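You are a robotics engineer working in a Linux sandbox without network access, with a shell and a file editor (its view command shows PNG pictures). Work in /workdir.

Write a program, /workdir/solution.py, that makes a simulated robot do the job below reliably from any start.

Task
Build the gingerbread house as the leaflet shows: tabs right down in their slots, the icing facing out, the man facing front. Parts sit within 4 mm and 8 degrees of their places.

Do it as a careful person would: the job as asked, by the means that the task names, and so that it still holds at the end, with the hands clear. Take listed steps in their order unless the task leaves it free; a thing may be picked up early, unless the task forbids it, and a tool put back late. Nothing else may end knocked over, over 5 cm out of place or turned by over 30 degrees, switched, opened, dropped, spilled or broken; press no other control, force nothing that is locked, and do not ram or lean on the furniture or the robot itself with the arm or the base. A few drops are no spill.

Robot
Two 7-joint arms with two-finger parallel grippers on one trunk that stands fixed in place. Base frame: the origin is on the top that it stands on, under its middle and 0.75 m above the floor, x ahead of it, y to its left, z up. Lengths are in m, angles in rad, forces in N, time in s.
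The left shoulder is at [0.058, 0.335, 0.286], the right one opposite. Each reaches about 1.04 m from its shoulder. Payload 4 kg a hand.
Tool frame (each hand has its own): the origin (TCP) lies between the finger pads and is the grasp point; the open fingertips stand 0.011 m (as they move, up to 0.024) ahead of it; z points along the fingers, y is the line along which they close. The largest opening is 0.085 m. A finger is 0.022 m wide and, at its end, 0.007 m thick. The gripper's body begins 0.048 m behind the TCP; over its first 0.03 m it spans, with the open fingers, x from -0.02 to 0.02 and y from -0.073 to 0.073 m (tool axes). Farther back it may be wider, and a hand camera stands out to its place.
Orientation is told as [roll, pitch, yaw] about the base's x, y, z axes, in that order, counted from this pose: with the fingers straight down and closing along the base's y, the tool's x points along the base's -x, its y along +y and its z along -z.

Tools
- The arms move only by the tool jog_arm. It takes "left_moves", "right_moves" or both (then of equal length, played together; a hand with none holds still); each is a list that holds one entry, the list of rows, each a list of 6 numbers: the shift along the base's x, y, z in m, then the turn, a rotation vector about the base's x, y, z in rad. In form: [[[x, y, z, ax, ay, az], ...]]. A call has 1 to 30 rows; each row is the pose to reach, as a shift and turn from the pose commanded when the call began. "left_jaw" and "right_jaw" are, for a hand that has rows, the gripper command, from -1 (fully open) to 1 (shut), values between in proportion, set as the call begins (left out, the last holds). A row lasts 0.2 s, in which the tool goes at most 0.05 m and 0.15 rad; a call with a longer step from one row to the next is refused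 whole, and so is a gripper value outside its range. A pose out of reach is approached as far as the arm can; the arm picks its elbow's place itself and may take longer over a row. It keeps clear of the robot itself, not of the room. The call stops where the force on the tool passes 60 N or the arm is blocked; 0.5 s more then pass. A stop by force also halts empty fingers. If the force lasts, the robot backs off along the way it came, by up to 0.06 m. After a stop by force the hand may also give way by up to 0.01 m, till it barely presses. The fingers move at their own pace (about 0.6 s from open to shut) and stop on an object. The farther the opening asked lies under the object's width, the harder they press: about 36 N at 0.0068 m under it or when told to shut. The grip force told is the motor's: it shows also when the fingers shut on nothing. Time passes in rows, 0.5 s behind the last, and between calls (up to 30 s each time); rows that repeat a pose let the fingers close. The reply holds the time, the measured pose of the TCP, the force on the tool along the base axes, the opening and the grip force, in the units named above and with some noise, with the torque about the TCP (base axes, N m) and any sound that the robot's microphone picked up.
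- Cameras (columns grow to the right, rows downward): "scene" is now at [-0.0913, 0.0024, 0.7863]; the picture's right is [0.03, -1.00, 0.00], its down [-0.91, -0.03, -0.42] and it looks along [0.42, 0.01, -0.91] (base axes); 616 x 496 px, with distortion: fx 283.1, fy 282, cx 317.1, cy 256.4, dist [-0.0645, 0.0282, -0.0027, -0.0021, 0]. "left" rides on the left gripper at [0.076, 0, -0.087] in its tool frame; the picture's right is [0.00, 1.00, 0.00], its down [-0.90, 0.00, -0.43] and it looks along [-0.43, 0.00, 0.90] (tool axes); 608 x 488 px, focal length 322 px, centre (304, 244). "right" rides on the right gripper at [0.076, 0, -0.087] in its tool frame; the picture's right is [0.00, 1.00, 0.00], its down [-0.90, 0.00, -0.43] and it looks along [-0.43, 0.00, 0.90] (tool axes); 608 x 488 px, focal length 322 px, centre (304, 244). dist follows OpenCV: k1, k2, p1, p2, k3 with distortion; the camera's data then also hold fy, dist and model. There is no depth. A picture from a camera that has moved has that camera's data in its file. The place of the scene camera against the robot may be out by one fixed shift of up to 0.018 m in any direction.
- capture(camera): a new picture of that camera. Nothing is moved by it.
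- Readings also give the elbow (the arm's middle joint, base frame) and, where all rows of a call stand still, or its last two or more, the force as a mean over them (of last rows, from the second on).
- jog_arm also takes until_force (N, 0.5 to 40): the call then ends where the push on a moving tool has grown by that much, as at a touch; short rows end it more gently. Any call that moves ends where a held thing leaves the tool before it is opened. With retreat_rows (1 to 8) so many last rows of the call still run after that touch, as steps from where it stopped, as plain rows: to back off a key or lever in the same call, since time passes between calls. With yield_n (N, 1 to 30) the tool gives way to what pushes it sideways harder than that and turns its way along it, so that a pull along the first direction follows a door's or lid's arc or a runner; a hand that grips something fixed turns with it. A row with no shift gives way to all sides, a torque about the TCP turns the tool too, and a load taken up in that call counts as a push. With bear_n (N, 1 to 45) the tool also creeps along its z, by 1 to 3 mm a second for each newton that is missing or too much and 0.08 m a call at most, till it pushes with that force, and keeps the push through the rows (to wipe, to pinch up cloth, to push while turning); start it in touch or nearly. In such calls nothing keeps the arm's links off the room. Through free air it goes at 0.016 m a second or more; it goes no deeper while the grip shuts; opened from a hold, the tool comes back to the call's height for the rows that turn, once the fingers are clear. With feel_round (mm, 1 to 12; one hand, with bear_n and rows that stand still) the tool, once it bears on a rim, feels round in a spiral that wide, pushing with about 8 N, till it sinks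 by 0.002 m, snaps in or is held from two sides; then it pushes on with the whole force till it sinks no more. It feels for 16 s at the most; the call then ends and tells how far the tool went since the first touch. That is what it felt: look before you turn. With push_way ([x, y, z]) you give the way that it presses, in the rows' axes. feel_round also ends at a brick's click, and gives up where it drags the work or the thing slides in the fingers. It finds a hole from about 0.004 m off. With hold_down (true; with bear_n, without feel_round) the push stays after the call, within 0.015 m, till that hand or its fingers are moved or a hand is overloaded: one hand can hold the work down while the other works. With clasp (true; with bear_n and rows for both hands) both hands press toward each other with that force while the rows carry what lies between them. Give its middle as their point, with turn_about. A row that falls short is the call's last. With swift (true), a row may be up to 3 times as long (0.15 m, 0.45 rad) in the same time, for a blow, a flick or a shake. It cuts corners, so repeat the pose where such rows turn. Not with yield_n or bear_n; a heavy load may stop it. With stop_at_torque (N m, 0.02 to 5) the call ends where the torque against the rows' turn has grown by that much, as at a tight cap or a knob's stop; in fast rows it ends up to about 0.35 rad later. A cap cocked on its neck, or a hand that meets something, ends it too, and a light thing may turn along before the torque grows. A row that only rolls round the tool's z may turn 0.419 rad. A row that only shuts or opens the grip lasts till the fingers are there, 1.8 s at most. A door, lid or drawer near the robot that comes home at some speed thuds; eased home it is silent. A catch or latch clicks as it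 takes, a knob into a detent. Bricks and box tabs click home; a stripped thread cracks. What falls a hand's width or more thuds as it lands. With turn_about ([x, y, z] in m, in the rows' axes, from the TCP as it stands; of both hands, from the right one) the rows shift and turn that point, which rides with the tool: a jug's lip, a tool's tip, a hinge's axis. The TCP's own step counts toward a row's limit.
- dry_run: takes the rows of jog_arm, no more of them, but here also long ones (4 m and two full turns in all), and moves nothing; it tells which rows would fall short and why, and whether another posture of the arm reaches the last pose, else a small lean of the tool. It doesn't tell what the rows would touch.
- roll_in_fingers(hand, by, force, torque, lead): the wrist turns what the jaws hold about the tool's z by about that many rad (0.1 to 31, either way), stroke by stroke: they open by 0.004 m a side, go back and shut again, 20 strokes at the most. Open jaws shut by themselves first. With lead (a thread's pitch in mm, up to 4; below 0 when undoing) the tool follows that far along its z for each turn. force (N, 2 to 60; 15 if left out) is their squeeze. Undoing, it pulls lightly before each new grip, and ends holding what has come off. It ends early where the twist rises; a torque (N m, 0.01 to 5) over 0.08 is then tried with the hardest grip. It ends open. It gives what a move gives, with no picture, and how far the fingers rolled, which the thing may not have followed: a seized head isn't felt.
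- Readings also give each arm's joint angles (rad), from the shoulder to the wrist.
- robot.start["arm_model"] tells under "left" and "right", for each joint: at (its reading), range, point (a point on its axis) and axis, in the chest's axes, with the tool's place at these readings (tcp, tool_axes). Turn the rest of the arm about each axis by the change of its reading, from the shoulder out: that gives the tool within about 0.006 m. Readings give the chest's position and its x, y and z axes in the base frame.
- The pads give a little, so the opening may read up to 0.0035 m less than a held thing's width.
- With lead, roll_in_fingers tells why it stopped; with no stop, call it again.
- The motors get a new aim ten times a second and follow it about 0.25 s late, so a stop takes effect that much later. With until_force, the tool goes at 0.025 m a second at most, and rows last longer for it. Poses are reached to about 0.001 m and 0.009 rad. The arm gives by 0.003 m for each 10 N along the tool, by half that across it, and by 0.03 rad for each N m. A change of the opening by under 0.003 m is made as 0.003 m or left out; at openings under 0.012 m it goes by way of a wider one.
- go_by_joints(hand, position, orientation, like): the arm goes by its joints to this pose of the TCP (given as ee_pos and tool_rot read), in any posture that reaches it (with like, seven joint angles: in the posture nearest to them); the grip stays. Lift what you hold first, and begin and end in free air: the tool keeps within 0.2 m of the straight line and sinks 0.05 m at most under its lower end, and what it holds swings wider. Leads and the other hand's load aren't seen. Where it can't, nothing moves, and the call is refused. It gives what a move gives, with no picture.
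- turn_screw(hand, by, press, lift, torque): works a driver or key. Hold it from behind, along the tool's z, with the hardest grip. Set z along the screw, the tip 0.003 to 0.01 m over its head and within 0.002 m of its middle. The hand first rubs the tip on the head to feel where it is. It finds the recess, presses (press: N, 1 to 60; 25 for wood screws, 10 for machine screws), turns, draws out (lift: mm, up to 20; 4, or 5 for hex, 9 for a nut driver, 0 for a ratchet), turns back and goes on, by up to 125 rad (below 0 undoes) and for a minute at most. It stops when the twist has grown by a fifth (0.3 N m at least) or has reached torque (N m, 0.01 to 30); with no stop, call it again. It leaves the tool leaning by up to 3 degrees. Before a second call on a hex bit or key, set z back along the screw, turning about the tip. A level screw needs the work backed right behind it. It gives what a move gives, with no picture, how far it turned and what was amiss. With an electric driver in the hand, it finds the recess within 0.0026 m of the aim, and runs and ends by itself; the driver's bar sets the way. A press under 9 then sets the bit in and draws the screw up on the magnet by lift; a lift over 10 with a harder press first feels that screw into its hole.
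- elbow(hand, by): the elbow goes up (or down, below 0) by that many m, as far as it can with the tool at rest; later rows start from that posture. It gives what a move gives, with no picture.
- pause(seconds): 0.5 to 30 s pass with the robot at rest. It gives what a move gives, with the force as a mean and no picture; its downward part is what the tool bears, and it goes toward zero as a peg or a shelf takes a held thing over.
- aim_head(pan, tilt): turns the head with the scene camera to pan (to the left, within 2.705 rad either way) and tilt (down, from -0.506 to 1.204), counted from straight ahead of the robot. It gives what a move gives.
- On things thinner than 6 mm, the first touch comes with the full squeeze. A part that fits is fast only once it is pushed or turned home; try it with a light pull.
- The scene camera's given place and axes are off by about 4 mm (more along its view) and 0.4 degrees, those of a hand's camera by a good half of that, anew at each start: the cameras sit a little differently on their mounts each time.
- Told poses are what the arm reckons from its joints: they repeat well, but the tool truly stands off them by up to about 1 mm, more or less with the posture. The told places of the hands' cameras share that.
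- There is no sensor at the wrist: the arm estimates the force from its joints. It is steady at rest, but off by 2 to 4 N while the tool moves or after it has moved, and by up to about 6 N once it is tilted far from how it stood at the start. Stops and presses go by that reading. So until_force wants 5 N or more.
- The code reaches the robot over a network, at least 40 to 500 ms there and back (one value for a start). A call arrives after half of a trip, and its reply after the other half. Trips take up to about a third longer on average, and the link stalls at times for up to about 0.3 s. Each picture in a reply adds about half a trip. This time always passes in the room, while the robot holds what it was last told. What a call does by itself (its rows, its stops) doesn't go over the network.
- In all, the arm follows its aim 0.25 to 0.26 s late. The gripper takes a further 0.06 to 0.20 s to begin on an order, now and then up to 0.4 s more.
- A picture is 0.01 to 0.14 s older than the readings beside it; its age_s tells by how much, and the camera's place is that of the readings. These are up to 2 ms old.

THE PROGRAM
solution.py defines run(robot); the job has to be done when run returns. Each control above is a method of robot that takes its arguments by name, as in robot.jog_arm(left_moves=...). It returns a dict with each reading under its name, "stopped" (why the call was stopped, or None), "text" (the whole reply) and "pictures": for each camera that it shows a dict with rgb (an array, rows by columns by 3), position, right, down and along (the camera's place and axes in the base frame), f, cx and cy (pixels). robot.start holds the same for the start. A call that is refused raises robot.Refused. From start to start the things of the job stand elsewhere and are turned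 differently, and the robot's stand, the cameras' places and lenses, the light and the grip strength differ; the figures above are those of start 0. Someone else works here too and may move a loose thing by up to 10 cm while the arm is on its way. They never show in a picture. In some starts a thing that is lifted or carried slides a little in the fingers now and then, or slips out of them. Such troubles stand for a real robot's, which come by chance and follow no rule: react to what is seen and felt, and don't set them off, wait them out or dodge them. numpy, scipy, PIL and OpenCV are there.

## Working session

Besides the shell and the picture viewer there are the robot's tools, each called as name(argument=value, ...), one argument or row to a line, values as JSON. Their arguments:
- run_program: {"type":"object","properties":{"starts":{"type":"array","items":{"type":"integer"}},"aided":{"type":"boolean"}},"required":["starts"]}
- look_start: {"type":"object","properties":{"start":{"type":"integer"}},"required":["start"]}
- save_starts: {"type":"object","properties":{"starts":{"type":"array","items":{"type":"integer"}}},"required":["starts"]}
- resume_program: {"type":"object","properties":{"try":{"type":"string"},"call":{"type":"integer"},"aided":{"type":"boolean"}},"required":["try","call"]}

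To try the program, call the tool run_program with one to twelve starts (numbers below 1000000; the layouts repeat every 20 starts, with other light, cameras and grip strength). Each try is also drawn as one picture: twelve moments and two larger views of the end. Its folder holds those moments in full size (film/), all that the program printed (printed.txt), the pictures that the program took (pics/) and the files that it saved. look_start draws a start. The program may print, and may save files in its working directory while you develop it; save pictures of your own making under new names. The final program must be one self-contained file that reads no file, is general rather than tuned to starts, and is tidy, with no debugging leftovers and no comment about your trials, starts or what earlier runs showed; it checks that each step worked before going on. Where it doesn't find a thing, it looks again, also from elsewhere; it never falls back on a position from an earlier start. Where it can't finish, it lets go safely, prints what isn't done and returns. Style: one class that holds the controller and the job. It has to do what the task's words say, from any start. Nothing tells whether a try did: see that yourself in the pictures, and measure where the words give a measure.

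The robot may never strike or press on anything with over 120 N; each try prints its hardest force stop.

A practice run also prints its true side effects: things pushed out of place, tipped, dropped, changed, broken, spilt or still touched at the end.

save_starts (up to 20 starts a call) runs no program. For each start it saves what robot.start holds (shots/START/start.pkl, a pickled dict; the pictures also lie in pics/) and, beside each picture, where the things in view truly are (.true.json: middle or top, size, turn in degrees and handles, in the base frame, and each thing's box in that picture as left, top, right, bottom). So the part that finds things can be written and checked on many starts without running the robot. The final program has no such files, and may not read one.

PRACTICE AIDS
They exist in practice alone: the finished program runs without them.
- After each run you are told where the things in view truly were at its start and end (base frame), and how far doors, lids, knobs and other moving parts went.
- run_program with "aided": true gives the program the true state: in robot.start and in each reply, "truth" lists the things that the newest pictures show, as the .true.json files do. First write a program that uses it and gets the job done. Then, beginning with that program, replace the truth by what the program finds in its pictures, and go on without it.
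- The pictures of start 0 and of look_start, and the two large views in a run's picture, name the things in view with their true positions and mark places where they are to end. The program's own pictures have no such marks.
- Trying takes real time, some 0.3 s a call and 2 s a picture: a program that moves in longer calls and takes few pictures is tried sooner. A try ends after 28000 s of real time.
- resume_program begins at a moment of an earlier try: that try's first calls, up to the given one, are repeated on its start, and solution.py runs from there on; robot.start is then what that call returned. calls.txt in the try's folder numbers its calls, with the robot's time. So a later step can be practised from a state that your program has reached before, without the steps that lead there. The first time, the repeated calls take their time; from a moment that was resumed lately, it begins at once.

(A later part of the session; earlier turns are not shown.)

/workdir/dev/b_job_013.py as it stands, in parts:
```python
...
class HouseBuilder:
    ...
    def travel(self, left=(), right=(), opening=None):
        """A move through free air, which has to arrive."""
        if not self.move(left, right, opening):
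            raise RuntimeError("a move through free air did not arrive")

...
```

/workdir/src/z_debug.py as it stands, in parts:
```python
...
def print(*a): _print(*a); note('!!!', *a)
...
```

run_program(
  starts=[100,101,102,103,104,105],
)

```text
start 100: the program ran to its end; ended at 172 s after 88 calls; force stops 0; side effects: none; picture: runs/017_start100/film.png
truly, at the start (base frame, m): door gable middle [0.263, -0.143, 0.076], turned 45.0 degrees; window gable middle [0.173, -0.053, 0.076], turned 45.0 degrees; gingerbread wall middle [0.581, 0.204, 0.043], turned 45.0 degrees; gingerbread wall middle [0.507, 0.278, 0.043], turned 45.0 degrees; gingerbread fir middle [0.315, -0.251, 0.054], turned 45.0 degrees; gingerbread fir middle [0.704, 0.152, 0.054], turned 45.0 degrees; gingerbread man middle [0.376, -0.192, 0.05], turned 45.0 degrees; gingerbread roof middle [0.121, -0.197, 0.05], turned 135.0 degrees; gingerbread roof middle [0.646, 0.328, 0.05], turned -45.0 degrees; candy stick middle [0.713, 0.113, 0.02], turned 42.0 degrees; lollipop middle [0.643, 0.092, 0.049], turned 45.0 degrees; lollipop middle [0.76, 0.209, 0.049], turned 45.0 degrees; gingerbread leaflet middle [0.235, 0.241, 0.133], turned 45.0 degrees; gingerbread ground middle [0.407, 0.053, 0.019], turned 45.0 degrees; gingerbread work board middle [0.435, 0.032, 0.013], turned 45.0 degrees
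truly, at the end (base frame, m): door gable middle [0.263, -0.143, 0.076], turned 45.0 degrees; window gable middle [0.173, -0.053, 0.076], turned 45.0 degrees; gingerbread wall middle [0.582, 0.203, 0.043], turned 45.0 degrees; gingerbread wall middle [0.507, 0.278, 0.043], turned 45.0 degrees; gingerbread fir middle [0.315, -0.251, 0.054], turned 47.0 degrees; gingerbread man middle [0.376, -0.192, 0.05], turned 45.0 degrees; gingerbread roof middle [0.121, -0.197, 0.05], turned 135.0 degrees; gingerbread roof middle [0.646, 0.328, 0.05], turned -45.0 degrees; gingerbread ground middle [0.407, 0.053, 0.019], turned 45.0 degrees; gingerbread leaflet middle [0.235, 0.241, 0.133], turned 45.0 degrees; gingerbread work board middle [0.435, 0.032, 0.013], turned 45.0 degrees; coffee mill crank middle [-0.165, 0.033, 0.085], turned to -0.0 degrees (shut 0.0, open 360.0); coffee mill middle [-0.219, -0.021, 0.114], turned 45.0 degrees
truly, parts that move: coffee mill crank turns from 0 (shut) to 360 (open) degrees: -0 at the start, -0 to -0 on the way, -0 at the end
calls 88 t 171.7 site [406.52  53.13  25.69   0.04   0.09  44.97]

start 101: the program ran to its end; ended at 230 s after 146 calls; force stops 0; side effects: gh front broken; picture: runs/017_start101/film.png
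truly, at the start (base frame, m): door gable middle [0.263, -0.143, 0.076], turned 45.0 degrees; window gable middle [0.173, -0.053, 0.076], turned 45.0 degrees; gingerbread wall middle [0.581, 0.204, 0.043], turned 45.0 degrees; gingerbread wall middle [0.507, 0.278, 0.043], turned 45.0 degrees; gingerbread fir middle [0.315, -0.251, 0.054], turned 45.0 degrees; gingerbread fir middle [0.704, 0.152, 0.054], turned 45.0 degrees; gingerbread man middle [0.376, -0.192, 0.05], turned 45.0 degrees; gingerbread roof middle [0.121, -0.197, 0.05], turned 135.0 degrees; gingerbread roof middle [0.646, 0.328, 0.05], turned -45.0 degrees; candy stick middle [0.714, 0.1, 0.02], turned -124.0 degrees; lollipop middle [0.643, 0.092, 0.049], turned 45.0 degrees; lollipop middle [0.76, 0.209, 0.049], turned 45.0 degrees; gingerbread ground middle [0.407, 0.053, 0.019], turned 45.0 degrees; gingerbread leaflet middle [0.23, 0.237, 0.133], turned 45.0 degrees; gingerbread work board middle [0.435, 0.032, 0.013], turned 45.0 degrees
truly, at the end (base frame, m): door gable middle [0.262, -0.143, 0.076], turned 45.0 degrees; window gable middle [0.173, -0.053, 0.076], turned 45.0 degrees; gingerbread wall middle [0.581, 0.204, 0.043], turned 45.0 degrees; gingerbread wall middle [0.505, 0.279, 0.043], turned 45.0 degrees; gingerbread fir middle [0.315, -0.251, 0.054], turned 45.0 degrees; gingerbread man middle [0.376, -0.192, 0.05], turned 45.0 degrees; gingerbread roof middle [0.121, -0.197, 0.05], turned 135.0 degrees; gingerbread roof middle [0.646, 0.328, 0.05], turned -45.0 degrees; gingerbread leaflet middle [0.23, 0.237, 0.133], turned 45.0 degrees; gingerbread ground middle [0.407, 0.053, 0.019], turned 45.0 degrees; gingerbread work board middle [0.435, 0.032, 0.013], turned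 45.0 degrees; coffee mill crank middle [-0.165, 0.033, 0.085], turned to -0.0 degrees (shut 0.0, open 360.0); coffee mill middle [-0.219, -0.021, 0.114], turned 45.0 degrees
truly, parts that move: spinner lid turns from 0 (shut) to 100 (open) degrees: -0 at the start, -0 to -0 on the way, -0 at the end; spinner basket turns from 0 (shut) to 360 (open) degrees: -0 at the start, -0 to -0 on the way, -0 at the end; coffee mill crank turns from 0 (shut) to 360 (open) degrees: -0 at the start, -0 to -0 on the way, -0 at the end
calls 146 t 230.4 site [407.58  53.09  25.97   0.02   0.01  44.99]

start 102: the program ran to its end; ended at 173 s after 102 calls; force stops 0; side effects: gh back broken; picture: runs/017_start102/film.png
truly, at the start (base frame, m): door gable middle [0.263, -0.143, 0.076], turned 45.0 degrees; window gable middle [0.173, -0.053, 0.076], turned 45.0 degrees; gingerbread wall middle [0.581, 0.204, 0.043], turned 45.0 degrees; gingerbread wall middle [0.507, 0.278, 0.043], turned 45.0 degrees; gingerbread fir middle [0.315, -0.251, 0.054], turned 45.0 degrees; gingerbread fir middle [0.704, 0.152, 0.054], turned 45.0 degrees; gingerbread man middle [0.376, -0.192, 0.05], turned 45.0 degrees; gingerbread roof middle [0.121, -0.197, 0.05], turned 135.0 degrees; gingerbread roof middle [0.646, 0.328, 0.05], turned -45.0 degrees; candy stick middle [0.214, -0.079, 0.02], turned -145.0 degrees; lollipop middle [0.643, 0.092, 0.049], turned 45.0 degrees; lollipop middle [0.76, 0.209, 0.049], turned 45.0 degrees; gingerbread ground middle [0.407, 0.053, 0.019], turned 45.0 degrees; gingerbread leaflet middle [0.224, 0.232, 0.133], turned 46.0 degrees; gingerbread work board middle [0.435, 0.032, 0.013], turned 45.0 degrees
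truly, at the end (base frame, m): door gable middle [0.263, -0.143, 0.076], turned 45.0 degrees; window gable middle [0.173, -0.053, 0.076], turned 45.0 degrees; gingerbread wall middle [0.581, 0.204, 0.043], turned 45.0 degrees; gingerbread wall middle [0.507, 0.278, 0.043], turned 45.0 degrees; gingerbread fir middle [0.315, -0.252, 0.054], turned 45.0 degrees; gingerbread fir middle [0.704, 0.151, 0.054], turned 46.0 degrees; gingerbread man middle [0.376, -0.192, 0.05], turned 45.0 degrees; gingerbread roof middle [0.121, -0.197, 0.05], turned 135.0 degrees; gingerbread roof middle [0.646, 0.328, 0.05], turned -45.0 degrees; candy stick middle [0.214, -0.079, 0.02], turned -145.0 degrees; lollipop middle [0.643, 0.092, 0.049], turned 45.0 degrees; lollipop middle [0.76, 0.209, 0.049], turned 45.0 degrees; gingerbread ground middle [0.407, 0.053, 0.019], turned 45.0 degrees; gingerbread work board middle [0.435, 0.032, 0.013], turned 45.0 degrees; gingerbread leaflet middle [0.224, 0.232, 0.133], turned 46.0 degrees
truly, parts that move: spinner lid turns from 0 (shut) to 100 (open) degrees: -0 at the start, -0 to -0 on the way, -0 at the end; spinner basket turns from 0 (shut) to 360 (open) degrees: -0 at the start, -0 to -0 on the way, -0 at the end; coffee mill crank turns from 0 (shut) to 360 (open) degrees: -0 at the start, -0 to -0 on the way, -0 at the end
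calls 102 t 172.7 site [407.68  52.33  25.69   0.08   0.01  44.96]

start 103: the program ran to its end; ended at 348 s after 240 calls; force stops 0; side effects: none; picture: runs/017_start103/film.png
truly, at the start (base frame, m): door gable middle [0.263, -0.143, 0.076], turned 45.0 degrees; window gable middle [0.173, -0.053, 0.076], turned 45.0 degrees; gingerbread wall middle [0.581, 0.204, 0.043], turned 45.0 degrees; gingerbread wall middle [0.507, 0.278, 0.043], turned 45.0 degrees; gingerbread fir middle [0.315, -0.251, 0.054], turned 45.0 degrees; gingerbread fir middle [0.704, 0.152, 0.054], turned 45.0 degrees; gingerbread man middle [0.376, -0.192, 0.05], turned 45.0 degrees; gingerbread roof middle [0.121, -0.197, 0.05], turned 135.0 degrees; gingerbread roof middle [0.646, 0.328, 0.05], turned -45.0 degrees; candy stick middle [0.445, -0.102, 0.02], turned 44.0 degrees; lollipop middle [0.643, 0.092, 0.049], turned 45.0 degrees; lollipop middle [0.76, 0.209, 0.049], turned 45.0 degrees; gingerbread ground middle [0.407, 0.053, 0.019], turned 45.0 degrees; gingerbread leaflet middle [0.23, 0.237, 0.133], turned 45.0 degrees; gingerbread work board middle [0.435, 0.032, 0.013], turned 45.0 degrees
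truly, at the end (base frame, m): door gable middle [0.262, -0.143, 0.076], turned 45.0 degrees; window gable middle [0.173, -0.053, 0.076], turned 45.0 degrees; gingerbread wall middle [0.581, 0.205, 0.043], turned 45.0 degrees; gingerbread wall middle [0.507, 0.278, 0.043], turned 45.0 degrees; gingerbread fir middle [0.314, -0.251, 0.054], turned 47.0 degrees; gingerbread fir middle [0.704, 0.152, 0.054], turned 48.0 degrees; gingerbread man middle [0.376, -0.192, 0.05], turned 45.0 degrees; gingerbread roof middle [0.121, -0.197, 0.05], turned 135.0 degrees; gingerbread roof middle [0.646, 0.327, 0.05], turned -45.0 degrees; candy stick middle [0.445, -0.102, 0.02], turned 44.0 degrees; lollipop middle [0.644, 0.092, 0.049], turned 45.0 degrees; lollipop middle [0.76, 0.208, 0.049], turned 45.0 degrees; gingerbread work board middle [0.435, 0.032, 0.013], turned 45.0 degrees; gingerbread ground middle [0.407, 0.053, 0.019], turned 45.0 degrees
truly, parts that move: spinner lid turns from 0 (shut) to 100 (open) degrees: -0 at the start, -0 to -0 on the way, -0 at the end; spinner basket turns from 0 (shut) to 360 (open) degrees: -0 at the start, -0 to -0 on the way, -0 at the end
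calls 240 t 347.6 site [406.9   53.19  25.99  -0.03   0.06  45.  ]

start 104: the program ran to its end; ended at 345 s after 237 calls; force stops 0; side effects: none; picture: runs/017_start104/film.png
truly, at the start (base frame, m): door gable middle [0.263, -0.143, 0.076], turned 45.0 degrees; window gable middle [0.173, -0.053, 0.076], turned 45.0 degrees; gingerbread wall middle [0.581, 0.204, 0.043], turned 45.0 degrees; gingerbread wall middle [0.507, 0.278, 0.043], turned 45.0 degrees; gingerbread fir middle [0.315, -0.251, 0.054], turned 45.0 degrees; gingerbread fir middle [0.704, 0.152, 0.054], turned 45.0 degrees; gingerbread man middle [0.376, -0.192, 0.05], turned 45.0 degrees; gingerbread roof middle [0.121, -0.197, 0.05], turned 135.0 degrees; gingerbread roof middle [0.646, 0.328, 0.05], turned -45.0 degrees; candy stick middle [0.566, -0.055, 0.02], turned 30.0 degrees; lollipop middle [0.643, 0.092, 0.049], turned 45.0 degrees; lollipop middle [0.76, 0.209, 0.049], turned 45.0 degrees; gingerbread ground middle [0.407, 0.053, 0.019], turned 45.0 degrees; gingerbread work board middle [0.435, 0.032, 0.013], turned 45.0 degrees; gingerbread leaflet middle [0.23, 0.237, 0.133], turned 45.0 degrees
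truly, at the end (base frame, m): door gable middle [0.262, -0.142, 0.076], turned 45.0 degrees; window gable middle [0.173, -0.053, 0.076], turned 45.0 degrees; gingerbread wall middle [0.581, 0.205, 0.043], turned 45.0 degrees; gingerbread wall middle [0.506, 0.278, 0.043], turned 45.0 degrees; gingerbread fir middle [0.315, -0.25, 0.054], turned 45.0 degrees; gingerbread fir middle [0.703, 0.151, 0.054], turned 44.0 degrees; gingerbread man middle [0.376, -0.192, 0.05], turned 45.0 degrees; gingerbread roof middle [0.121, -0.197, 0.05], turned 135.0 degrees; gingerbread roof middle [0.646, 0.328, 0.05], turned -45.0 degrees; candy stick middle [0.566, -0.055, 0.02], turned 30.0 degrees; lollipop middle [0.643, 0.092, 0.049], turned 45.0 degrees; gingerbread ground middle [0.407, 0.053, 0.019], turned 45.0 degrees; gingerbread work board middle [0.435, 0.032, 0.013], turned 45.0 degrees; gingerbread leaflet middle [0.23, 0.237, 0.133], turned 45.0 degrees; spinner lid middle [0.503, 0.649, 0.156], turned to -0.0 degrees (shut 0.0, open 100.0)
truly, parts that move: spinner lid turns from 0 (shut) to 100 (open) degrees: -0 at the start, -0 to -0 on the way, -0 at the end; spinner basket turns from 0 (shut) to 360 (open) degrees: -0 at the start, -0 to -0 on the way, -0 at the end
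calls 237 t 345.1 site [407.    53.42  26.     0.09   0.04  44.97]

start 105: the program ran to its end; ended at 294 s after 183 calls; force stops 0; side effects: none; picture: runs/017_start105/film.png
truly, at the start (base frame, m): door gable middle [0.263, -0.143, 0.076], turned 45.0 degrees; window gable middle [0.173, -0.053, 0.076], turned 45.0 degrees; gingerbread wall middle [0.581, 0.204, 0.043], turned 45.0 degrees; gingerbread wall middle [0.507, 0.278, 0.043], turned 45.0 degrees; gingerbread fir middle [0.315, -0.251, 0.054], turned 45.0 degrees; gingerbread fir middle [0.704, 0.152, 0.054], turned 45.0 degrees; gingerbread man middle [0.376, -0.192, 0.05], turned 45.0 degrees; gingerbread roof middle [0.121, -0.197, 0.05], turned 135.0 degrees; gingerbread roof middle [0.646, 0.328, 0.05], turned -45.0 degrees; candy stick middle [0.498, -0.051, 0.02], turned -134.0 degrees; lollipop middle [0.643, 0.092, 0.049], turned 45.0 degrees; lollipop middle [0.76, 0.209, 0.049], turned 45.0 degrees; gingerbread ground middle [0.407, 0.053, 0.019], turned 45.0 degrees; gingerbread leaflet middle [0.23, 0.237, 0.133], turned 45.0 degrees; gingerbread work board middle [0.435, 0.032, 0.013], turned 45.0 degrees
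truly, at the end (base frame, m): door gable middle [0.263, -0.142, 0.076], turned 45.0 degrees; window gable middle [0.174, -0.053, 0.076], turned 45.0 degrees; gingerbread wall middle [0.581, 0.204, 0.043], turned 45.0 degrees; gingerbread wall middle [0.507, 0.279, 0.043], turned 45.0 degrees; gingerbread fir middle [0.314, -0.25, 0.054], turned 47.0 degrees; gingerbread fir middle [0.703, 0.152, 0.054], turned 46.0 degrees; gingerbread man middle [0.376, -0.192, 0.05], turned 45.0 degrees; gingerbread roof middle [0.121, -0.197, 0.05], turned 135.0 degrees; gingerbread roof middle [0.646, 0.328, 0.05], turned -45.0 degrees; candy stick middle [0.498, -0.051, 0.02], turned -134.0 degrees; lollipop middle [0.643, 0.092, 0.049], turned 45.0 degrees; lollipop middle [0.76, 0.209, 0.049], turned 45.0 degrees; gingerbread ground middle [0.407, 0.053, 0.019], turned 45.0 degrees; gingerbread leaflet middle [0.23, 0.237, 0.133], turned 45.0 degrees; gingerbread work board middle [0.435, 0.032, 0.013], turned 45.0 degrees; spinner lid middle [0.503, 0.649, 0.156], turned to -0.0 degrees (shut 0.0, open 100.0)
truly, parts that move: coffee mill crank turns from 0 (shut) to 360 (open) degrees: -0 at the start, -0 to -0 on the way, -0 at the end; spinner lid turns from 0 (shut) to 100 (open) degrees: -0 at the start, -0 to -0 on the way, -0 at the end; spinner basket turns from 0 (shut) to 360 (open) degrees: -0 at the start, -0 to -0 on the way, -0 at the end
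calls 183 t 294.3 site [406.44  52.93  25.68   0.06   0.07  44.99]
```

```bash
cd /workdir; cat > dev/g17.py <<'E'
import glob,sys,collections
rows=[]
for f in sorted(glob.glob(f'runs/{sys.argv[1]}_*/detail.txt')):
    last=None; line=''
    for l in open(f):
        if l.startswith('EXPG'):
            p=l.split(); d={p[i]:float(p[i+1]) for i in range(5,len(p)-1,2)}; d.update(run=f[5:17],name=p[1],u=p[2],k=int(p[4]))
            d['jump']=d['w']<d['width']-.7; rows.append(d)
            if d['k']==0: line+=f"\n{f[14:17]} {p[1]}{float(p[2]):.0f}: "
            line+=('[J o%g f%g u%g w%.1f N%.0f] '%(d['off'],d['frm'],d['under'],d['w'],d['N']) if d['jump'] else '%.0f '%d['N'])
    print(line,end='')
print()
for key in ('off','frm','under','width','run'):
    c=collections.defaultdict(lambda:[0,0,0])
    for d in rows: c[d[key]][0]+=d['jump']; c[d[key]][1]+=1; c[d[key]][2]+=0 if d['jump'] else d['N']
    print(key,{k:'%d/%d N%.1f'%(v[0],v[1],v[2]/max(v[1]-v[0],1)) for k,v in sorted(c.items())})
E
python3 dev/g17.py 017
```

```text
100 fir-281: [J o-0.7 f0.9 u3.3 w6.0 N31] [J o0 f4 u3.3 w5.5 N16] 
100 door-240: 6 [J o0.7 f0.9 u2.8 w7.1 N31] 35 [J o-1.5 f4 u3.3 w6.4 N37] 
100 wall230: [J o-0.7 f0.9 u2.8 w6.9 N25] [J o-1.5 f0.9 u2.3 w6.0 N33] 
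100 fir281: 7 12 12 [J o0 f0.9 u2.8 w6.4 N23] [J o-1.5 f10 u2.8 w5.5 N38] 
100 window-240: 7 [J o-1.5 f0.9 u2.8 w6.9 N30] 10 [J o0.7 f4 u2.8 w6.4 N34] 
101 wall230: [J o0.7 f4 u3.3 w6.4 N29] 7 36 6 [J o1.5 f0.9 u3.3 w5.6 N40] 
101 wall230: [J o0 f10 u2.8 w6.4 N29] [J o0 f0.9 u2.8 w5.6 N37] 
101 door-240: 13 12 10 [J o0 f4 u2.3 w6.4 N28] 10 7 13 36 8 8 8 8 [J o0.7 f10 u3.3 w5.6 N40] 
101 fir281: 13 [J o0 f4 u2.3 w7.2 N30] 31 34 11 10 14 7 6 32 11 7 8 5 34 11 
101 window-240: 9 10 [J o0 f10 u2.3 w6.8 N29] 36 8 8 [J o0.7 f10 u3.3 w6.0 N40] 
102 wall230: 7 [J o1.5 f10 u3.3 w6.7 N33] 10 35 10 38 8 [J o0 f0.9 u3.3 w5.9 N39] 
102 window-241: 13 [J o0 f0.9 u2.8 w6.5 N29] [J o1.5 f4 u3.3 w4.3 N40] 
102 fir-281: 13 [J o-0.7 f4 u2.8 w5.7 N28] [J o-1.5 f0.9 u3.3 w5.1 N16] 
102 fir281: 6 10 9 [J o0.7 f0.9 u3.3 w5.9 N28] [J o-1.5 f10 u2.8 w4.9 N40] 
102 door-241: [J o1.5 f10 u2.8 w6.5 N29] 10 12 [J o-0.7 f0.9 u3.3 w5.9 N38] 
103 wall230: 7 7 8 8 23 8 6 [J o-1.5 f10 u3.3 w7.2 N22] 22 20 22 20 21 19 21 7 
103 fir-280: 22 5 20 9 22 22 22 10 22 20 21 5 6 7 6 21 
103 door-241: 21 20 6 [J o-0.7 f10 u3.3 w7.2 N22] 22 21 19 19 9 23 22 22 11 23 10 8 
103 wall230: [J o0 f0.9 u3.3 w7.2 N21] 20 22 22 7 21 23 23 23 21 22 21 7 5 24 8 
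103 fir280: 22 20 21 5 13 9 14 8 7 22 22 6 22 10 8 15 
104 wall229: [J o0 f10 u2.3 w7.2 N20] 22 6 18 7 24 7 5 22 21 21 7 9 6 22 23 
104 fir276: 21 20 22 20 22 20 21 22 23 21 10 22 22 20 21 22 
104 fir-281: 21 21 22 9 22 22 21 21 21 21 21 22 22 22 22 22 
104 door-241: 21 22 21 21 21 22 21 20 21 21 21 22 10 22 10 20 
104 wall230: [J o-1.5 f10 u2.3 w7.2 N20] 22 8 21 21 6 24 6 22 24 23 24 7 21 7 22 
105 fir280: 6 9 [J o1.5 f0.9 u2.8 w6.7 N17] 8 11 [J o-1.5 f10 u2.8 w5.9 N28] 
105 window-239: 6 9 10 9 10 9 9 6 6 9 6 8 9 9 7 8 
105 fir-281: [J o1.5 f0.9 u3.3 w6.7 N17] 8 11 7 [J o1.5 f0.9 u2.3 w5.9 N23] 
105 door-240: 5 7 9 8 6 26 6 6 9 7 9 27 6 8 29 8 
105 wall230: 6 7 9 10 5 8 9 9 9 24 9 5 9 6 4 [J o0 f10 u2.3 w6.7 N26] 
off {-1.5: '9/55 N14.3', -0.7: '5/40 N15.2', 0.0: '12/92 N15.1', 0.7: '6/58 N15.2', 1.5: '7/57 N14.3'}
frm {0.9: '17/110 N15.1', 4.0: '8/90 N14.7', 10.0: '14/102 N14.7'}
under {2.3: '8/107 N12.2', 2.8: '14/105 N15.5', 3.3: '17/90 N17.7'}
width {6.0: '1/1 N0.0', 6.2: '1/1 N0.0', 6.3: '1/1 N0.0', 6.7: '4/15 N13.3', 6.8: '2/4 N11.1', 7.0: '3/13 N14.6', 7.1: '1/4 N17.5', 7.2: '2/3 N10.2', 7.4: '1/2 N34.7', 7.5: '0/79 N16.8', 8.0: '23/179 N13.9'}
run {'017_start100': '10/17 N12.7', '017_start101': '9/43 N14.2', '017_start102': '10/23 N13.9', '017_start103': '3/80 N15.7', '017_start104': '2/80 N18.6', '017_start105': '5/59 N9.2'}
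```

```bash
cd /workdir && cat >> dev/g17.py <<'E'
import numpy as np
for d in rows: d['ask']=round(d['width']-d['under'],1); d['hi']=d['N']>=16 or d['jump']
for run in sorted({d['run'] for d in rows}):
    print(run)
    for w in sorted({d['width'] for d in rows if d['run']==run},reverse=True):
        for ask in sorted({d['ask'] for d in rows if d['run']==run and d['width']==w},reverse=True):
            R=[d for d in rows if d['run']==run and d['ask']==ask and d['width']==w]
            if len(R)>2: print('  width',w,'ask',ask,' '.join('%.0f'%d['N'] for d in sorted(R,key=lambda d:d['N'])))
    for hi in (0,1):
        R=[d for d in rows if d['run']==run and d['hi']==hi]
        print('   hi',hi,'dt',' '.join('%.1f'%x for x in np.percentile([d['dt'] for d in R],[0,25,50,75,100])),'w0-ask0 %.2f'%np.mean([d['w0']-d['width']-d['frm'] for d in R]))
E
python3 dev/g17.py 017 | sed -n '/^017/,$p'; grep -h EXPG runs/017_start105/detail.txt | sed -n 30,60p
```

```text
017_start100
  width 8.0 ask 5.7 6 7 7
  width 8.0 ask 5.2 12 23 25 30 31
   hi 0 dt 1.3 1.3 1.4 1.6 1.7 w0-ask0 -0.07
   hi 1 dt 1.3 1.4 1.4 1.6 1.6 w0-ask0 -0.15
017_start101
  width 8.0 ask 5.7 9 28 29 30
  width 8.0 ask 4.7 10 12 13 13 29
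  width 7.5 ask 5.2 5 6 7 7 10 32
  width 7.5 ask 4.7 8 11 11 31 34
  width 7.5 ask 4.2 11 14 34
  width 6.7 ask 4.4 6 7 7 8 8 10
  width 6.7 ask 3.9 8 8 13 36 36 37
   hi 0 dt 1.1 1.2 1.2 1.4 1.5 w0-ask0 0.07
   hi 1 dt 1.1 1.2 1.4 1.5 1.7 w0-ask0 0.04
017_start102
  width 8.0 ask 5.2 9 10 28 29 29
  width 8.0 ask 4.7 13 13 28 33
   hi 0 dt 1.1 1.2 1.2 1.4 1.6 w0-ask0 0.11
   hi 1 dt 1.1 1.4 1.4 1.5 1.8 w0-ask0 -0.07
017_start103
  width 8.0 ask 5.7 5 5 5 6 6 6 6 7 7 7 13 14 20
  width 8.0 ask 5.2 6 7 8 8 8 8 9 20 21 21 22 22 22 22 22
  width 8.0 ask 4.7 8 9 10 10 15 20 20 21 21 21 22 22 22 22 22 22 23
  width 7.5 ask 5.2 5 7 7 8 9 19 19 20 21 21 21 22 22 22
  width 7.5 ask 4.7 7 8 20 21 22 22 22
  width 7.5 ask 4.2 10 11 19 20 21 21 22 22 23 23 23 23 23 24
   hi 0 dt 1.2 1.2 1.2 1.4 1.6 w0-ask0 0.13
   hi 1 dt 1.2 1.2 1.4 1.5 1.8 w0-ask0 0.11
017_start104
  width 8.0 ask 5.7 20 20 20 20 21 21 21 21 21 21 21 22 22 22 22 22
  width 8.0 ask 5.2 20 20 20 21 21 21 21 21 21 21 21 21 21 21 22 22 22 22 22 22 22
  width 8.0 ask 4.7 9 10 10 10 20 21 22 22 22 22 22 22 23
  width 7.5 ask 5.2 5 6 6 6 6 7 8 21 21 22 22 22 22
  width 7.5 ask 4.7 7 7 7 7 21 21 22 22
  width 7.5 ask 4.2 9 18 21 23 23 24 24 24 24
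   hi 0 dt 1.1 1.2 1.4 1.5 1.6 w0-ask0 -0.06
   hi 1 dt 1.1 1.2 1.4 1.5 1.8 w0-ask0 0.17
017_start105
  width 8.0 ask 5.7 4 5 5 5 6 6 6 6 6 6 6 7 8 8 8 9 9 10 24 26 26 27
  width 8.0 ask 5.2 6 6 6 6 7 7 8 8 8 9 9 9 9 9 9 9 9 9 10 17
  width 8.0 ask 4.7 7 9 9 9 9 9 9 10 17 29
  width 7.0 ask 4.7 8 8 23
   hi 0 dt 1.1 1.3 1.4 1.6 1.7 w0-ask0 0.01
   hi 1 dt 1.2 1.3 1.3 1.4 1.6 w0-ask0 -0.04
EXPG door -240.0 -36.0 2 width 8.0 off 0.0 frm 10.0 under 3.3 w0 18.5 w 7.6 N 8.8 dt 1.30 side 0.4
EXPG door -240.0 -36.0 3 width 8.0 off 1.5 frm 0.9 under 2.3 w0 8.4 w 7.6 N 8.0 dt 1.60 side -0.1
EXPG door -240.0 -36.0 4 width 8.0 off 0.7 frm 0.9 under 2.3 w0 8.7 w 7.6 N 5.7 dt 1.70 side 0.1
EXPG door -240.0 -36.0 5 width 8.0 off 0.0 frm 0.9 under 2.3 w0 8.7 w 7.6 N 26.1 dt 1.20 side 0.4
EXPG door -240.0 -36.0 6 width 8.0 off 0.7 frm 4.0 under 2.8 w0 11.5 w 7.6 N 6.1 dt 1.40 side -0.1
EXPG door -240.0 -36.0 7 width 8.0 off 1.5 frm 0.9 under 2.8 w0 8.7 w 7.6 N 6.2 dt 1.20 side 0.6
EXPG door -240.0 -36.0 8 width 8.0 off -1.5 frm 10.0 under 2.3 w0 18.5 w 7.6 N 9.0 dt 1.40 side 1.3
EXPG door -240.0 -36.0 9 width 8.0 off 0.0 frm 0.9 under 2.8 w0 8.7 w 7.6 N 6.6 dt 1.60 side 0.1
EXPG door -240.0 -36.0 10 width 8.0 off 0.7 frm 10.0 under 3.3 w0 18.5 w 7.6 N 8.8 dt 1.40 side 0.0
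EXPG door -240.0 -36.0 11 width 8.0 off 0.7 frm 10.0 under 2.3 w0 18.5 w 7.3 N 27.4 dt 1.50 side 0.1
EXPG door -240.0 -36.0 12 width 8.0 off -1.5 frm 4.0 under 2.8 w0 11.5 w 7.6 N 6.4 dt 1.30 side 0.3
EXPG door -240.0 -36.0 13 width 8.0 off 1.5 frm 4.0 under 2.8 w0 12.3 w 7.6 N 8.1 dt 1.50 side 0.1
EXPG door -240.0 -36.0 14 width 8.0 off 0.0 frm 0.9 under 3.3 w0 8.4 w 7.3 N 28.6 dt 1.60 side 0.2
EXPG door -240.0 -36.0 15 width 8.0 off 1.5 frm 10.0 under 2.3 w0 17.6 w 7.6 N 7.6 dt 1.30 side -0.4
EXPG wall 230.0 90.0 0 width 8.0 off -1.5 frm 0.9 under 2.3 w0 8.7 w 7.6 N 6.5 dt 1.70 side 0.1
EXPG wall 230.0 90.0 1 width 8.0 off 0.0 frm 0.9 under 3.3 w0 8.4 w 7.6 N 6.9 dt 1.70 side -0.2
EXPG wall 230.0 90.0 2 width 8.0 off 1.5 frm 4.0 under 2.8 w0 12.3 w 7.6 N 8.8 dt 1.30 side -1.1
EXPG wall 230.0 90.0 3 width 8.0 off 0.0 frm 4.0 under 2.8 w0 12.0 w 7.6 N 10.1 dt 1.40 side -0.2
EXPG wall 230.0 90.0 4 width 8.0 off 1.5 frm 4.0 under 2.3 w0 12.0 w 8.1 N 4.6 dt 1.40 side -0.8
EXPG wall 230.0 90.0 5 width 8.0 off -1.5 frm 4.0 under 2.8 w0 12.3 w 7.6 N 7.8 dt 1.30 side 0.1
EXPG wall 230.0 90.0 6 width 8.0 off 0.7 frm 10.0 under 2.8 w0 17.9 w 7.6 N 9.3 dt 1.30 side -0.3
EXPG wall 230.0 90.0 7 width 8.0 off 0.0 frm 0.9 under 2.8 w0 8.4 w 7.6 N 8.6 dt 1.70 side 0.5
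EXPG wall 230.0 90.0 8 width 8.0 off -1.5 frm 0.9 under 2.8 w0 8.4 w 7.6 N 9.1 dt 1.10 side -0.2
EXPG wall 230.0 90.0 9 width 8.0 off 0.0 frm 4.0 under 2.3 w0 12.0 w 7.3 N 24.2 dt 1.40 side -0.5
EXPG wall 230.0 90.0 10 width 8.0 off 0.7 frm 10.0 under 2.8 w0 17.9 w 7.3 N 9.2 dt 1.50 side 0.1
EXPG wall 230.0 90.0 11 width 8.0 off 1.5 frm 10.0 under 2.3 w0 17.6 w 7.6 N 5.1 dt 1.30 side -0.8
EXPG wall 230.0 90.0 12 width 8.0 off -0.7 frm 4.0 under 3.3 w0 12.0 w 7.3 N 8.6 dt 1.30 side 0.3
EXPG wall 230.0 90.0 13 width 8.0 off 1.5 frm 0.9 under 2.3 w0 9.5 w 7.3 N 6.1 dt 1.60 side -0.8
EXPG wall 230.0 90.0 14 width 8.0 off -0.7 frm 4.0 under 2.3 w0 12.0 w 7.3 N 3.8 dt 1.30 side -0.1
EXPG wall 230.0 90.0 15 width 8.0 off 0.0 frm 10.0 under 2.3 w0 17.9 w 6.7 N 26.4 dt 1.30 side 0.1
```

```bash
cd /workdir && cat >> dev/g17.py <<'E'
print('XX')
for run in sorted({d['run'] for d in rows}):
    R=[d for d in rows if d['run']==run]; print(run, *['%s: '%key+' '.join('%g=%d/%d'%(v,sum(d['hi'] for d in R if f(d)==v),sum(1 for d in R if f(d)==v)) for v in sorted({f(d) for d in R})) +' |' for key,f in (('off',lambda d:abs(d['off'])),('frm',lambda d:d['frm']),('under',lambda d:d['under']))])
for run in ('017_start103','017_start104','017_start105'):
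  for w in (8.0,7.5):
    for frm in (.9,4,10):
        print(run,w,frm,' | '.join(' '.join(('H' if d['hi'] else '.')+'%.1f'%d['w0'] for d in sorted(rows,key=lambda d:d['w0']) if d['run']==run and d['frm']==frm and d['under']==u and d['width']==w) for u in (2.3,2.8,3.3)))
E
python3 dev/g17.py 017 | sed -n '/^XX/,$p'
```

```text
XX
017_start100 off: 0=2/5 0.7=4/5 1.5=5/7 | frm: 0.9=6/7 4=4/6 10=1/4 | under: 2.3=1/5 2.8=7/8 3.3=3/4 |
017_start101 off: 0=7/16 0.7=5/13 1.5=4/14 | frm: 0.9=5/13 4=4/13 10=7/17 | under: 2.3=4/16 2.8=6/15 3.3=6/12 |
017_start102 off: 0=2/8 0.7=3/6 1.5=7/9 | frm: 0.9=5/9 4=3/6 10=4/8 | under: 2.3=0/5 2.8=5/9 3.3=7/9 |
017_start103 off: 0=16/26 0.7=15/23 1.5=16/31 | frm: 0.9=19/33 4=15/23 10=13/24 | under: 2.3=10/27 2.8=13/22 3.3=24/31 |
017_start104 off: 0=18/23 0.7=26/31 1.5=20/26 | frm: 0.9=24/30 4=18/23 10=22/27 | under: 2.3=22/29 2.8=25/29 3.3=17/22 |
017_start105 off: 0=4/14 0.7=1/20 1.5=4/25 | frm: 0.9=5/18 4=1/19 10=3/22 | under: 2.3=5/25 2.8=2/22 3.3=2/12 |
017_start103 8.0 0.9 .8.1 .9.2 .9.2 .9.6 .9.6 H9.6 .9.6 .9.6 | .8.5 H9.2 | H8.5 .8.8 .8.8 .9.6 H9.6 H9.6 H9.6
017_start103 8.0 4 .11.6 .12.3 .12.3 | .12.0 H12.0 .12.3 H12.3 H12.3 | H11.6 H11.6 H12.0 .12.0 H12.3
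017_start103 8.0 10 .18.5 .18.5 | H17.5 H17.5 .17.9 H17.9 .17.9 .17.9 .17.9 H18.5 | .17.5 H17.9 H17.9 H18.5 H18.5
017_start103 7.5 0.9 H8.1 H8.1 .8.1 .8.1 H8.1 H8.1 H8.8 .9.2 | H8.5 H8.8 H9.2 | H8.1 H8.1 H8.5 H9.2 H9.2
017_start103 7.5 4 H11.6 H11.6 | H11.6 .12.0 | H11.2 H11.2 H11.6 H11.6 .11.6 H12.0
017_start103 7.5 10 .17.2 H17.5 .17.5 H17.9 | H17.5 .17.9 | H17.2 H17.5 .17.5
017_start104 8.0 0.9 H9.6 H9.6 H9.6 H10.0 | H9.6 H9.6 H9.6 H9.6 H9.6 H9.6 H9.6 H9.6 H9.6 H9.6 H9.6 | H9.6 H9.6
017_start104 8.0 4 H11.6 H11.6 H11.6 H12.0 H12.0 H12.0 H12.0 | H12.0 H12.0 H12.0 H12.0 | H11.6 H11.6 .11.6 H12.0 .12.0 H12.0 H12.4
017_start104 8.0 10 H18.0 H18.0 H18.0 H18.0 H18.0 | H17.6 H17.6 H18.0 H18.0 H18.0 H18.0 | .17.6 .17.6 H18.0 H18.4
017_start104 7.5 0.9 H7.6 .8.0 .8.4 .8.4 .9.2 | H7.6 .8.0 .8.0 H9.2 | H7.6 H8.0 H8.0 H8.4
017_start104 7.5 4 .11.2 .11.2 H11.6 | .12.0 | H12.0
017_start104 7.5 10 H17.2 H17.2 .17.6 H18.0 H18.0 | H17.6 H17.6 .18.0 | .17.6 H18.0 H18.0 H18.0
017_start105 8.0 0.9 .8.4 .8.4 .8.4 .8.7 .8.7 .8.7 H8.7 .8.7 .9.5 | .8.4 .8.4 H8.7 .8.7 .8.7 | H8.4 .8.4 H8.7
017_start105 8.0 4 .12.0 .12.0 H12.0 .12.0 .12.3 .12.3 | .11.5 .11.5 .11.5 .12.0 .12.0 .12.3 .12.3 .12.3 .12.3 | .12.0 .12.3
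017_start105 8.0 10 .17.6 .17.6 .17.9 H17.9 .18.5 .18.5 H18.5 | .17.9 .17.9 .17.9 .18.5 .18.5 .18.5 | .18.5 .18.5 .18.5 .18.5 .18.5
017_start105 7.5 0.9  |  | 
017_start105 7.5 4  |  | 
017_start105 7.5 10  |  | 
```

```bash
cd /workdir && for r in runs/015_*; do echo $r; grep -h EXPG $r/detail.txt | sed 's/ gable//' | awk '{ if ($2!=p) printf "\n  %s: ", $2; p=$2; printf "%s>%s=%s ", $3,$4,$6 } END {print ""}'; done; grep -h "^GRIP" runs/01[234]_*/detail.txt | grep -v -E "lolli|stick|man" | sed 's/ gable//' | awk '{printf "%s:%s/%s/%s ", substr($2,1,2),$3,$4*1000,$5}' | fold -w 200
```

```text
runs/015_start101

  air: 18>7.5=7.2/0.1 18>7.3=6.8/0.0 18>7.1=7.5/0.2 18>7.0=7.2/0.1 18>6.9=6.4/0.1 18>6.7=6.8/0.1 18>6.4=5.6/0.0 18>6.1=5.2/0.1 18>5.7=4.8/0.0 12>7.5=7.5/0.1 12>7.3=7.5/0.0 12>7.1=7.5/0.1 12>7.0=6.8/0.1 12>6.9=6.0/0.1 12>6.7=6.0/0.1 12>6.4=6.0/0.1 12>6.1=6.0/0.0 12>5.7=6.0/0.0 
  wall: 18>7.13=8.1/0.3 12>7.13=8.1/0.1 12>7.13=7.5/5.1 18>7.13=8.1/2.6 12>6.98=8.1/2.1 12>6.98=8.1/1.2 18>6.98=8.1/1.4 12>6.98=6.8/24.4 12>7.3=8.1/0.4 12>6.98=7.5/5.2 10.5>6.98=8.1/1.9 10.5>7.13=8.1/0.0 12>6.98=7.5/4.1 12>7.05=8.1/2.9 12>7.05=8.1/1.7 12>6.85=8.1/1.3 
  door: 18>5.7=7.5/6.9 18>5.7=7.5/10.1 18>6.0=6.4/27.6 
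  window: 30>5.7=7.5/6.4 30>6.2=6.8/28.5 
runs/015_start106

  air: 18>7.5=7.5/0.0 18>7.3=7.5/0.1 18>7.1=6.7/0.0 18>7.0=6.1/0.0 18>6.9=6.1/0.0 18>6.7=6.4/0.1 18>6.4=6.4/0.0 18>6.1=5.2/0.0 18>5.7=6.4/0.0 12>7.5=7.2/0.0 12>7.3=6.4/0.0 12>7.1=6.7/0.1 12>7.0=8.1/0.1 12>6.9=7.5/0.1 12>6.7=7.5/0.1 12>6.4=7.2/0.0 12>6.1=6.1/0.1 12>5.7=6.4/0.1 
  wall: 18>7.13=8.1/3.8 12>7.13=8.1/1.6 12>7.13=8.1/0.8 18>7.13=8.1/0.9 12>6.98=7.2/21.6 12>7.3=8.1/2.4 12>6.98=8.1/0.6 10.5>6.98=7.5/22.0 
  door: 18>5.7=7.5/7.2 18>5.7=7.5/8.7 18>6.0=7.5/24.8 
  window: 30>5.7=7.5/6.4 30>6.2=7.2/24.6 
runs/015_start112

  air: 18>7.5=7.1/0.1 18>7.3=6.9/0.1 18>7.1=7.1/0.1 18>7.0=6.9/0.1 18>6.9=7.6/0.0 18>6.7=5.5/0.0 18>6.4=5.5/0.0 18>6.1=6.9/0.1 18>5.7=6.0/0.0 12>7.5=8.0/0.1 12>7.3=8.5/0.2 12>7.1=6.4/0.1 12>7.0=7.1/0.2 12>6.9=6.4/0.1 12>6.7=7.1/0.1 12>6.4=6.4/0.1 12>6.1=6.9/0.1 12>5.7=5.5/0.1 
  wall: 18>7.13=8.0/1.7 12>7.13=8.0/1.4 12>7.13=8.0/0.7 18>7.13=8.0/0.3 12>6.98=7.6/5.0 12>6.98=7.6/3.0 18>6.98=8.0/1.9 12>6.98=8.0/1.2 12>6.9=7.1/24.8 12>7.3=8.0/0.1 12>6.98=7.6/4.0 10.5>6.98=8.0/2.3 10.5>7.13=8.0/0.4 12>6.98=7.6/5.7 12>7.05=7.6/3.5 12>7.05=8.0/2.5 12>6.85=8.0/0.9 
  door: 18>5.7=7.6/6.6 18>5.7=7.6/9.3 18>6.0=6.4/26.7 
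  window: 30>5.7=6.0/26.2 
runs/015_start116

  air: 18>7.5=6.8/0.1 18>7.3=7.6/0.0 18>7.1=6.8/0.1 18>7.0=6.1/0.0 18>6.9=6.1/0.0 18>6.7=6.1/0.0 18>6.4=6.5/0.0 18>6.1=6.8/0.2 18>5.7=5.1/0.0 12>7.5=6.8/0.1 12>7.3=7.6/0.0 12>7.1=7.2/0.0 12>7.0=6.8/0.1 12>6.9=7.6/0.1 12>6.7=6.8/0.0 12>6.4=6.1/0.1 12>6.1=6.1/0.0 12>5.7=6.1/0.0 
  wall: 18>7.13=7.6/3.2 12>7.13=8.0/0.9 12>7.13=8.0/0.6 18>7.13=8.0/0.0 12>6.98=7.6/3.1 12>6.98=8.0/0.9 18>6.98=7.6/14.4 12>7.3=8.0/1.0 12>6.98=7.6/3.9 10.5>6.98=8.0/1.9 10.5>7.13=8.0/0.8 12>6.98=7.6/14.2 
  door: 18>5.7=7.6/4.3 18>5.7=7.6/5.4 18>6.0=7.6/4.7 12>5.7=7.6/5.4 12>6.0=7.6/5.2 18>5.4=7.6/4.8 
  window: 30>5.7=7.6/5.1 30>6.2=7.6/15.9 
wi:1/0/0.0076, do:1/0/0.008, wa:1/0/0.008, wa:1/0/0.008, ro:1/0/0.0067, ro:1/0/0.0067, wi:1/0/0.0076, do:1/0/0.0079, wa:1/0/0.0079, wi:7/0/0.0076, do:1/0/0.008, wa:1/0/0.008, wa:1/0/0.008, ro:1/0/0.00
69, ro:1/0/0.0069, wi:1/0/0.0079, do:1/0/0.0079, wa:1/0/0.0079, wa:5/0/0.0072, ro:1/0/0.0067, ro:1/0/0.0067, wi:5/0/0.0081, do:5/0/0.0081, wa:1/0/0.0081, wa:3/0/0.0081, ro:1/0/0.0067, ro:1/0/0.0067, w
i:1/0/0.008, do:1/0/0.008, wa:3/0/0.0073, wa:1/0/0.0075, ro:1/0/0.0067, 1:{'left':/9.7/'right': 1:{'left':/9.7/'right': 1:{'left':/9.7/'right': 1:{'left':/10.1/'right': 1:{'left':/10.1/'right': 1:{'le
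ft':/10.1/'right': 1:{'left':/9.7/'right': 1:{'left':/10.1/'right': 1:{'left':/9.7/'right': 1:{'left':/9.7/'right': 1:{'left':/9.7/'right': 1:{'left':/9.7/'right': wi:1/0/0.0081, do:1/0/0.0081, wa:1/0
/0.0081, wa:3/0/0.0075, ro:1/0/0.0068, ro:1/0/0.0068, fi:1/0/0.0081, fi:1/0/0.0081, wi:1/0/0.0081, do:1/0/0.0081, do:1/0/0.0081, wa:1/0/0.0081, wa:1/0/0.0081, ro:1/0/0.0067, ro:1/0/0.0067, fi:1/0/0.00
81, fi:1/0/0.0081, wi:1/0/0.008, do:1/0/0.008, wa:3/0/0.0076, wa:1/0/0.008, ro:1/0/0.0068, ro:1/0/0.0068, wi:1/0/0.008, do:1/0/0.008, wa:1/0/0.008, wa:1/0/0.008, wa:3/0/0.0076, wa:3/0/0.0076, ro:1/0/0
.0069, ro:1/0/0.0069, wi:1/0/0.008, do:3/0/0.008, wa:1/0/0.008, wa:1/0/0.008, ro:1/0/0.0069, ro:1/0/0.0069, wi:1/0/0.008, do:1/0/0.008, wa:1/0/0.008, wa:3/0/0.0076, wa:1/0/0.008, ro:1/0/0.0068, ro:1/0
/0.0068, wi:3/0/0.0076, do:1/0/0.0079, wa:1/0/0.0079, wa:1/0/0.0079, ro:1/0/0.0067, ro:1/0/0.0067, fi:1/0/0.0079, fi:1/0/0.0079, wi:1/0/0.008, do:1/0/0.008, wa:1/0/0.008, wa:1/0/0.008, 
```

```bash
cd /workdir && for r in runs/014_* runs/012_*; do echo "## $r"; grep -h -E "^(GRIP|!!!)" $r/detail.txt | sed -E 's/ gable//; s/GRIP //; s/0\.00([0-9])([0-9])/\1.\2/; s/lollipop/lol/; s/a move through free air did not arrive/STOP/' | awk '{ if ($1=="!!!") printf "<%s> ", substr($0,5,40); else printf "%s:%s ", substr($1,1,3), $NF } END {print ""}' | cut -c1-700; done; grep -n "under\|least" dev/b_job_013.py | head -20
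```

```text
## runs/014_start101
win:1.3 doo:0.7 wal:0.9 wal:5.5 roo:6.8 roo:6.6 can:8.0 lol:4.1 <lol: 3.4 mm and 6 degrees out of place> lol:2.6 <lol: 5.1 mm and 3 degrees out of place> lol:3.7 <lol: STOP> lol:1.3 <lol: 3.2 mm and 5 degrees out of place> lol:1.1 <lol: 3.4 mm and 6 degrees out of place> lol:2.9 man:3.3 fir:1.5 fir:1.3 
## runs/014_start106
win:0.8 doo:0.6 <door: it is not in the hand> doo:2.7 wal:2.0 wal:1.1 roo:2.5 roo:3.4 can:6.4 lol:2.3 <lol: 4.7 mm and 3 degrees out of place> lol:1.4 <lol: 3.0 mm and 4 degrees out of place> lol:1.9 lol:2.6 man:3.5 fir:1.8 fir:0.7 
## runs/014_start110
win:2.0 doo:0.6 wal:5.4 wal:2.9 roo:4.7 roo:5.4 can:10.6 lol:4.9 <lol: 3.1 mm and 6 degrees out of place> lol:3.0 <lol: 3.3 mm and 6 degrees out of place> lol:1.3 <lol: 0.6 mm and 3 degrees out of place> lol:1.5 <lol: it is not in the hand> lol:12.1 <lol: it does not go into its place> <Not done: lol> 
## runs/014_start112
win:1.6 doo:0.5 wal:1.3 wal:0.8 <wall: it is not in the hand> <wall: it does not stay where it was seen> <wall: it does not stay where it was seen> wal:4.4 <wall: it is not in the hand> wal:4.9 roo:6.3 roo:5.9 can:7.0 lol:3.8 lol:2.7 <lol: 3.4 mm and 5 degrees out of place> lol:3.4 man:3.8 <man: it does not go into its place> <man: it is not in the hand> <man: there is no room for the hand> <man: there is no room for the hand> <man: there is no room for the hand> <Not done: man> 
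## runs/014_start114
win:0.8 doo:4.2 wal:2.2 wal:0.9 roo:3.2 roo:3.5 can:4.2 lol:2.6 <lol: 2.9 mm and 4 degrees out of place> lol:1.2 <lol: 3.9 mm and 7 degrees out of place> lol:1.6 lol:1.5 man:3.5 <man: it is not in the hand> <man: STOP> <man: STOP> <man: STOP> <man: STOP> <Not done: man> 
## runs/014_start116
win:2.1 doo:0.7 wal:0.5 <wall: it is not in the hand> wal:2.3 wal:1.0 roo:2.7 <roof: it is not in the hand> <roof: the fingers met something on the w> <roof: the fingers met something on the w> <roof: the fingers met something on the w> roo:1.9 <roof: it is nowhere to be seen> <roof: it is nowhere to be seen> <roof: it is nowhere to be seen> <roof: it is nowhere to be seen> <roof: it is nowhere to be seen> <Not done: roof> 
## runs/014_start119
win:5.9 doo:3.8 wal:2.2 wal:1.6 roo:4.2 roo:5.6 can:8.7 lol:4.0 <lol: 4.1 mm and 5 degrees out of place> lol:3.4 <lol: 3.3 mm and 3 degrees out of place> lol:2.1 <lol: 3.1 mm and 5 degrees out of place> lol:1.1 lol:0.7 man:3.0 fir:2.0 fir:1.1 
## runs/014_start127
win:4.2 doo:1.9 wal:1.1 wal:0.5 <wall: it is not in the hand> <wall: it does not stay where it was seen> <wall: it does not stay where it was seen> <wall: it does not stay where it was seen> <wall: it does not stay where it was seen> <Not done: wall> 
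## runs/012_start111
win:5.6 doo:2.9 wal:2.0 wal:1.1 roo:3.8 roo:5.3 can:6.6 lol:3.8 <lol: 5.7 mm and 5 degrees out of place> lol:3.3 <lol: 5.8 mm and 6 degrees out of place> lol:2.5 <lol: 4.9 mm and 3 degrees out of place> lol:2.0 <lol: 3.8 mm and 4 degrees out of place> lol:2.7 <lol: 5.9 mm and 6 degrees out of place> <Not done: lol> 
## runs/012_start113
win:3.6 doo:1.4 wal:0.5 <wall: STOP> <wall: it is not in the hand> <wall: it does not stay where it was seen> <wall: it does not stay where it was seen> <wall: it does not stay where it was seen> <Not done: wall> 
## runs/012_start115
win:4.1 doo:2.1 wal:1.2 wal:1.5 roo:2.5 roo:2.9 can:6.7 lol:2.7 <lol: 5.5 mm and 5 degrees out of place> lol:1.3 <lol: 5.2 mm and 5 degrees out of place> lol:1.1 <lol: 5.5 mm and 5 degrees out of place> lol:3.5 <lol: 5.6 mm and 4 degrees out of place> lol:9.1 <lol: 5.0 mm and 5 degrees out of place> <Not done: lol> 
## runs/012_start117
win:4.1 doo:2.2 wal:1.3 wal:3.3 roo:2.2 roo:3.8 can:6.9 lol:3.2 <lol: 5.9 mm and 6 degrees out of place> lol:2.0 <lol: 5.4 mm and 6 degrees out of place> lol:2.3 <lol: 5.4 mm and 5 degrees out of place> lol:1.5 <lol: 6.1 mm and 6 degrees out of place> lol:0.9 <lol: 5.5 mm and 6 degrees out of place> <Not done: lol> 
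## runs/012_start118
win:2.9 doo:3.2 wal:1.3 wal:0.6 roo:2.1 roo:2.3 can:3.2 lol:3.2 <lol: 6.1 mm and 7 degrees out of place> lol:1.5 <lol: it is not in its place> <lol: it does not stay where it was seen> <lol: it does not stay where it was seen> <lol: it does not stay where it was seen> <Not done: lol> 
## runs/012_start120
win:1.8 doo:0.9 wal:2.7 wal:4.0 roo:0.6 <roof: it is not in the hand> <roof: it does not stay where it was seen> <roof: it does not stay where it was seen> <roof: it does not stay where it was seen> <roof: it does not stay where it was seen> <Not done: roof> 
79:def hold(x, z, width, across=0, under=1.0):
80:    """Where the pads pinch a part, its width there, and how far under that width they close."""
81:    return Record(frame=place(x, 0, z, across), width=width * MM, under=under * MM, edgewise=across != 0)
87:    "lollipop": hold(0, 59, 10), "candy stick": hold(0, 10, 16, under=2.5),
329:        """The least gap between the left hand and the board or any thing but one."""
399:        opening = hold.width - hold.under
```

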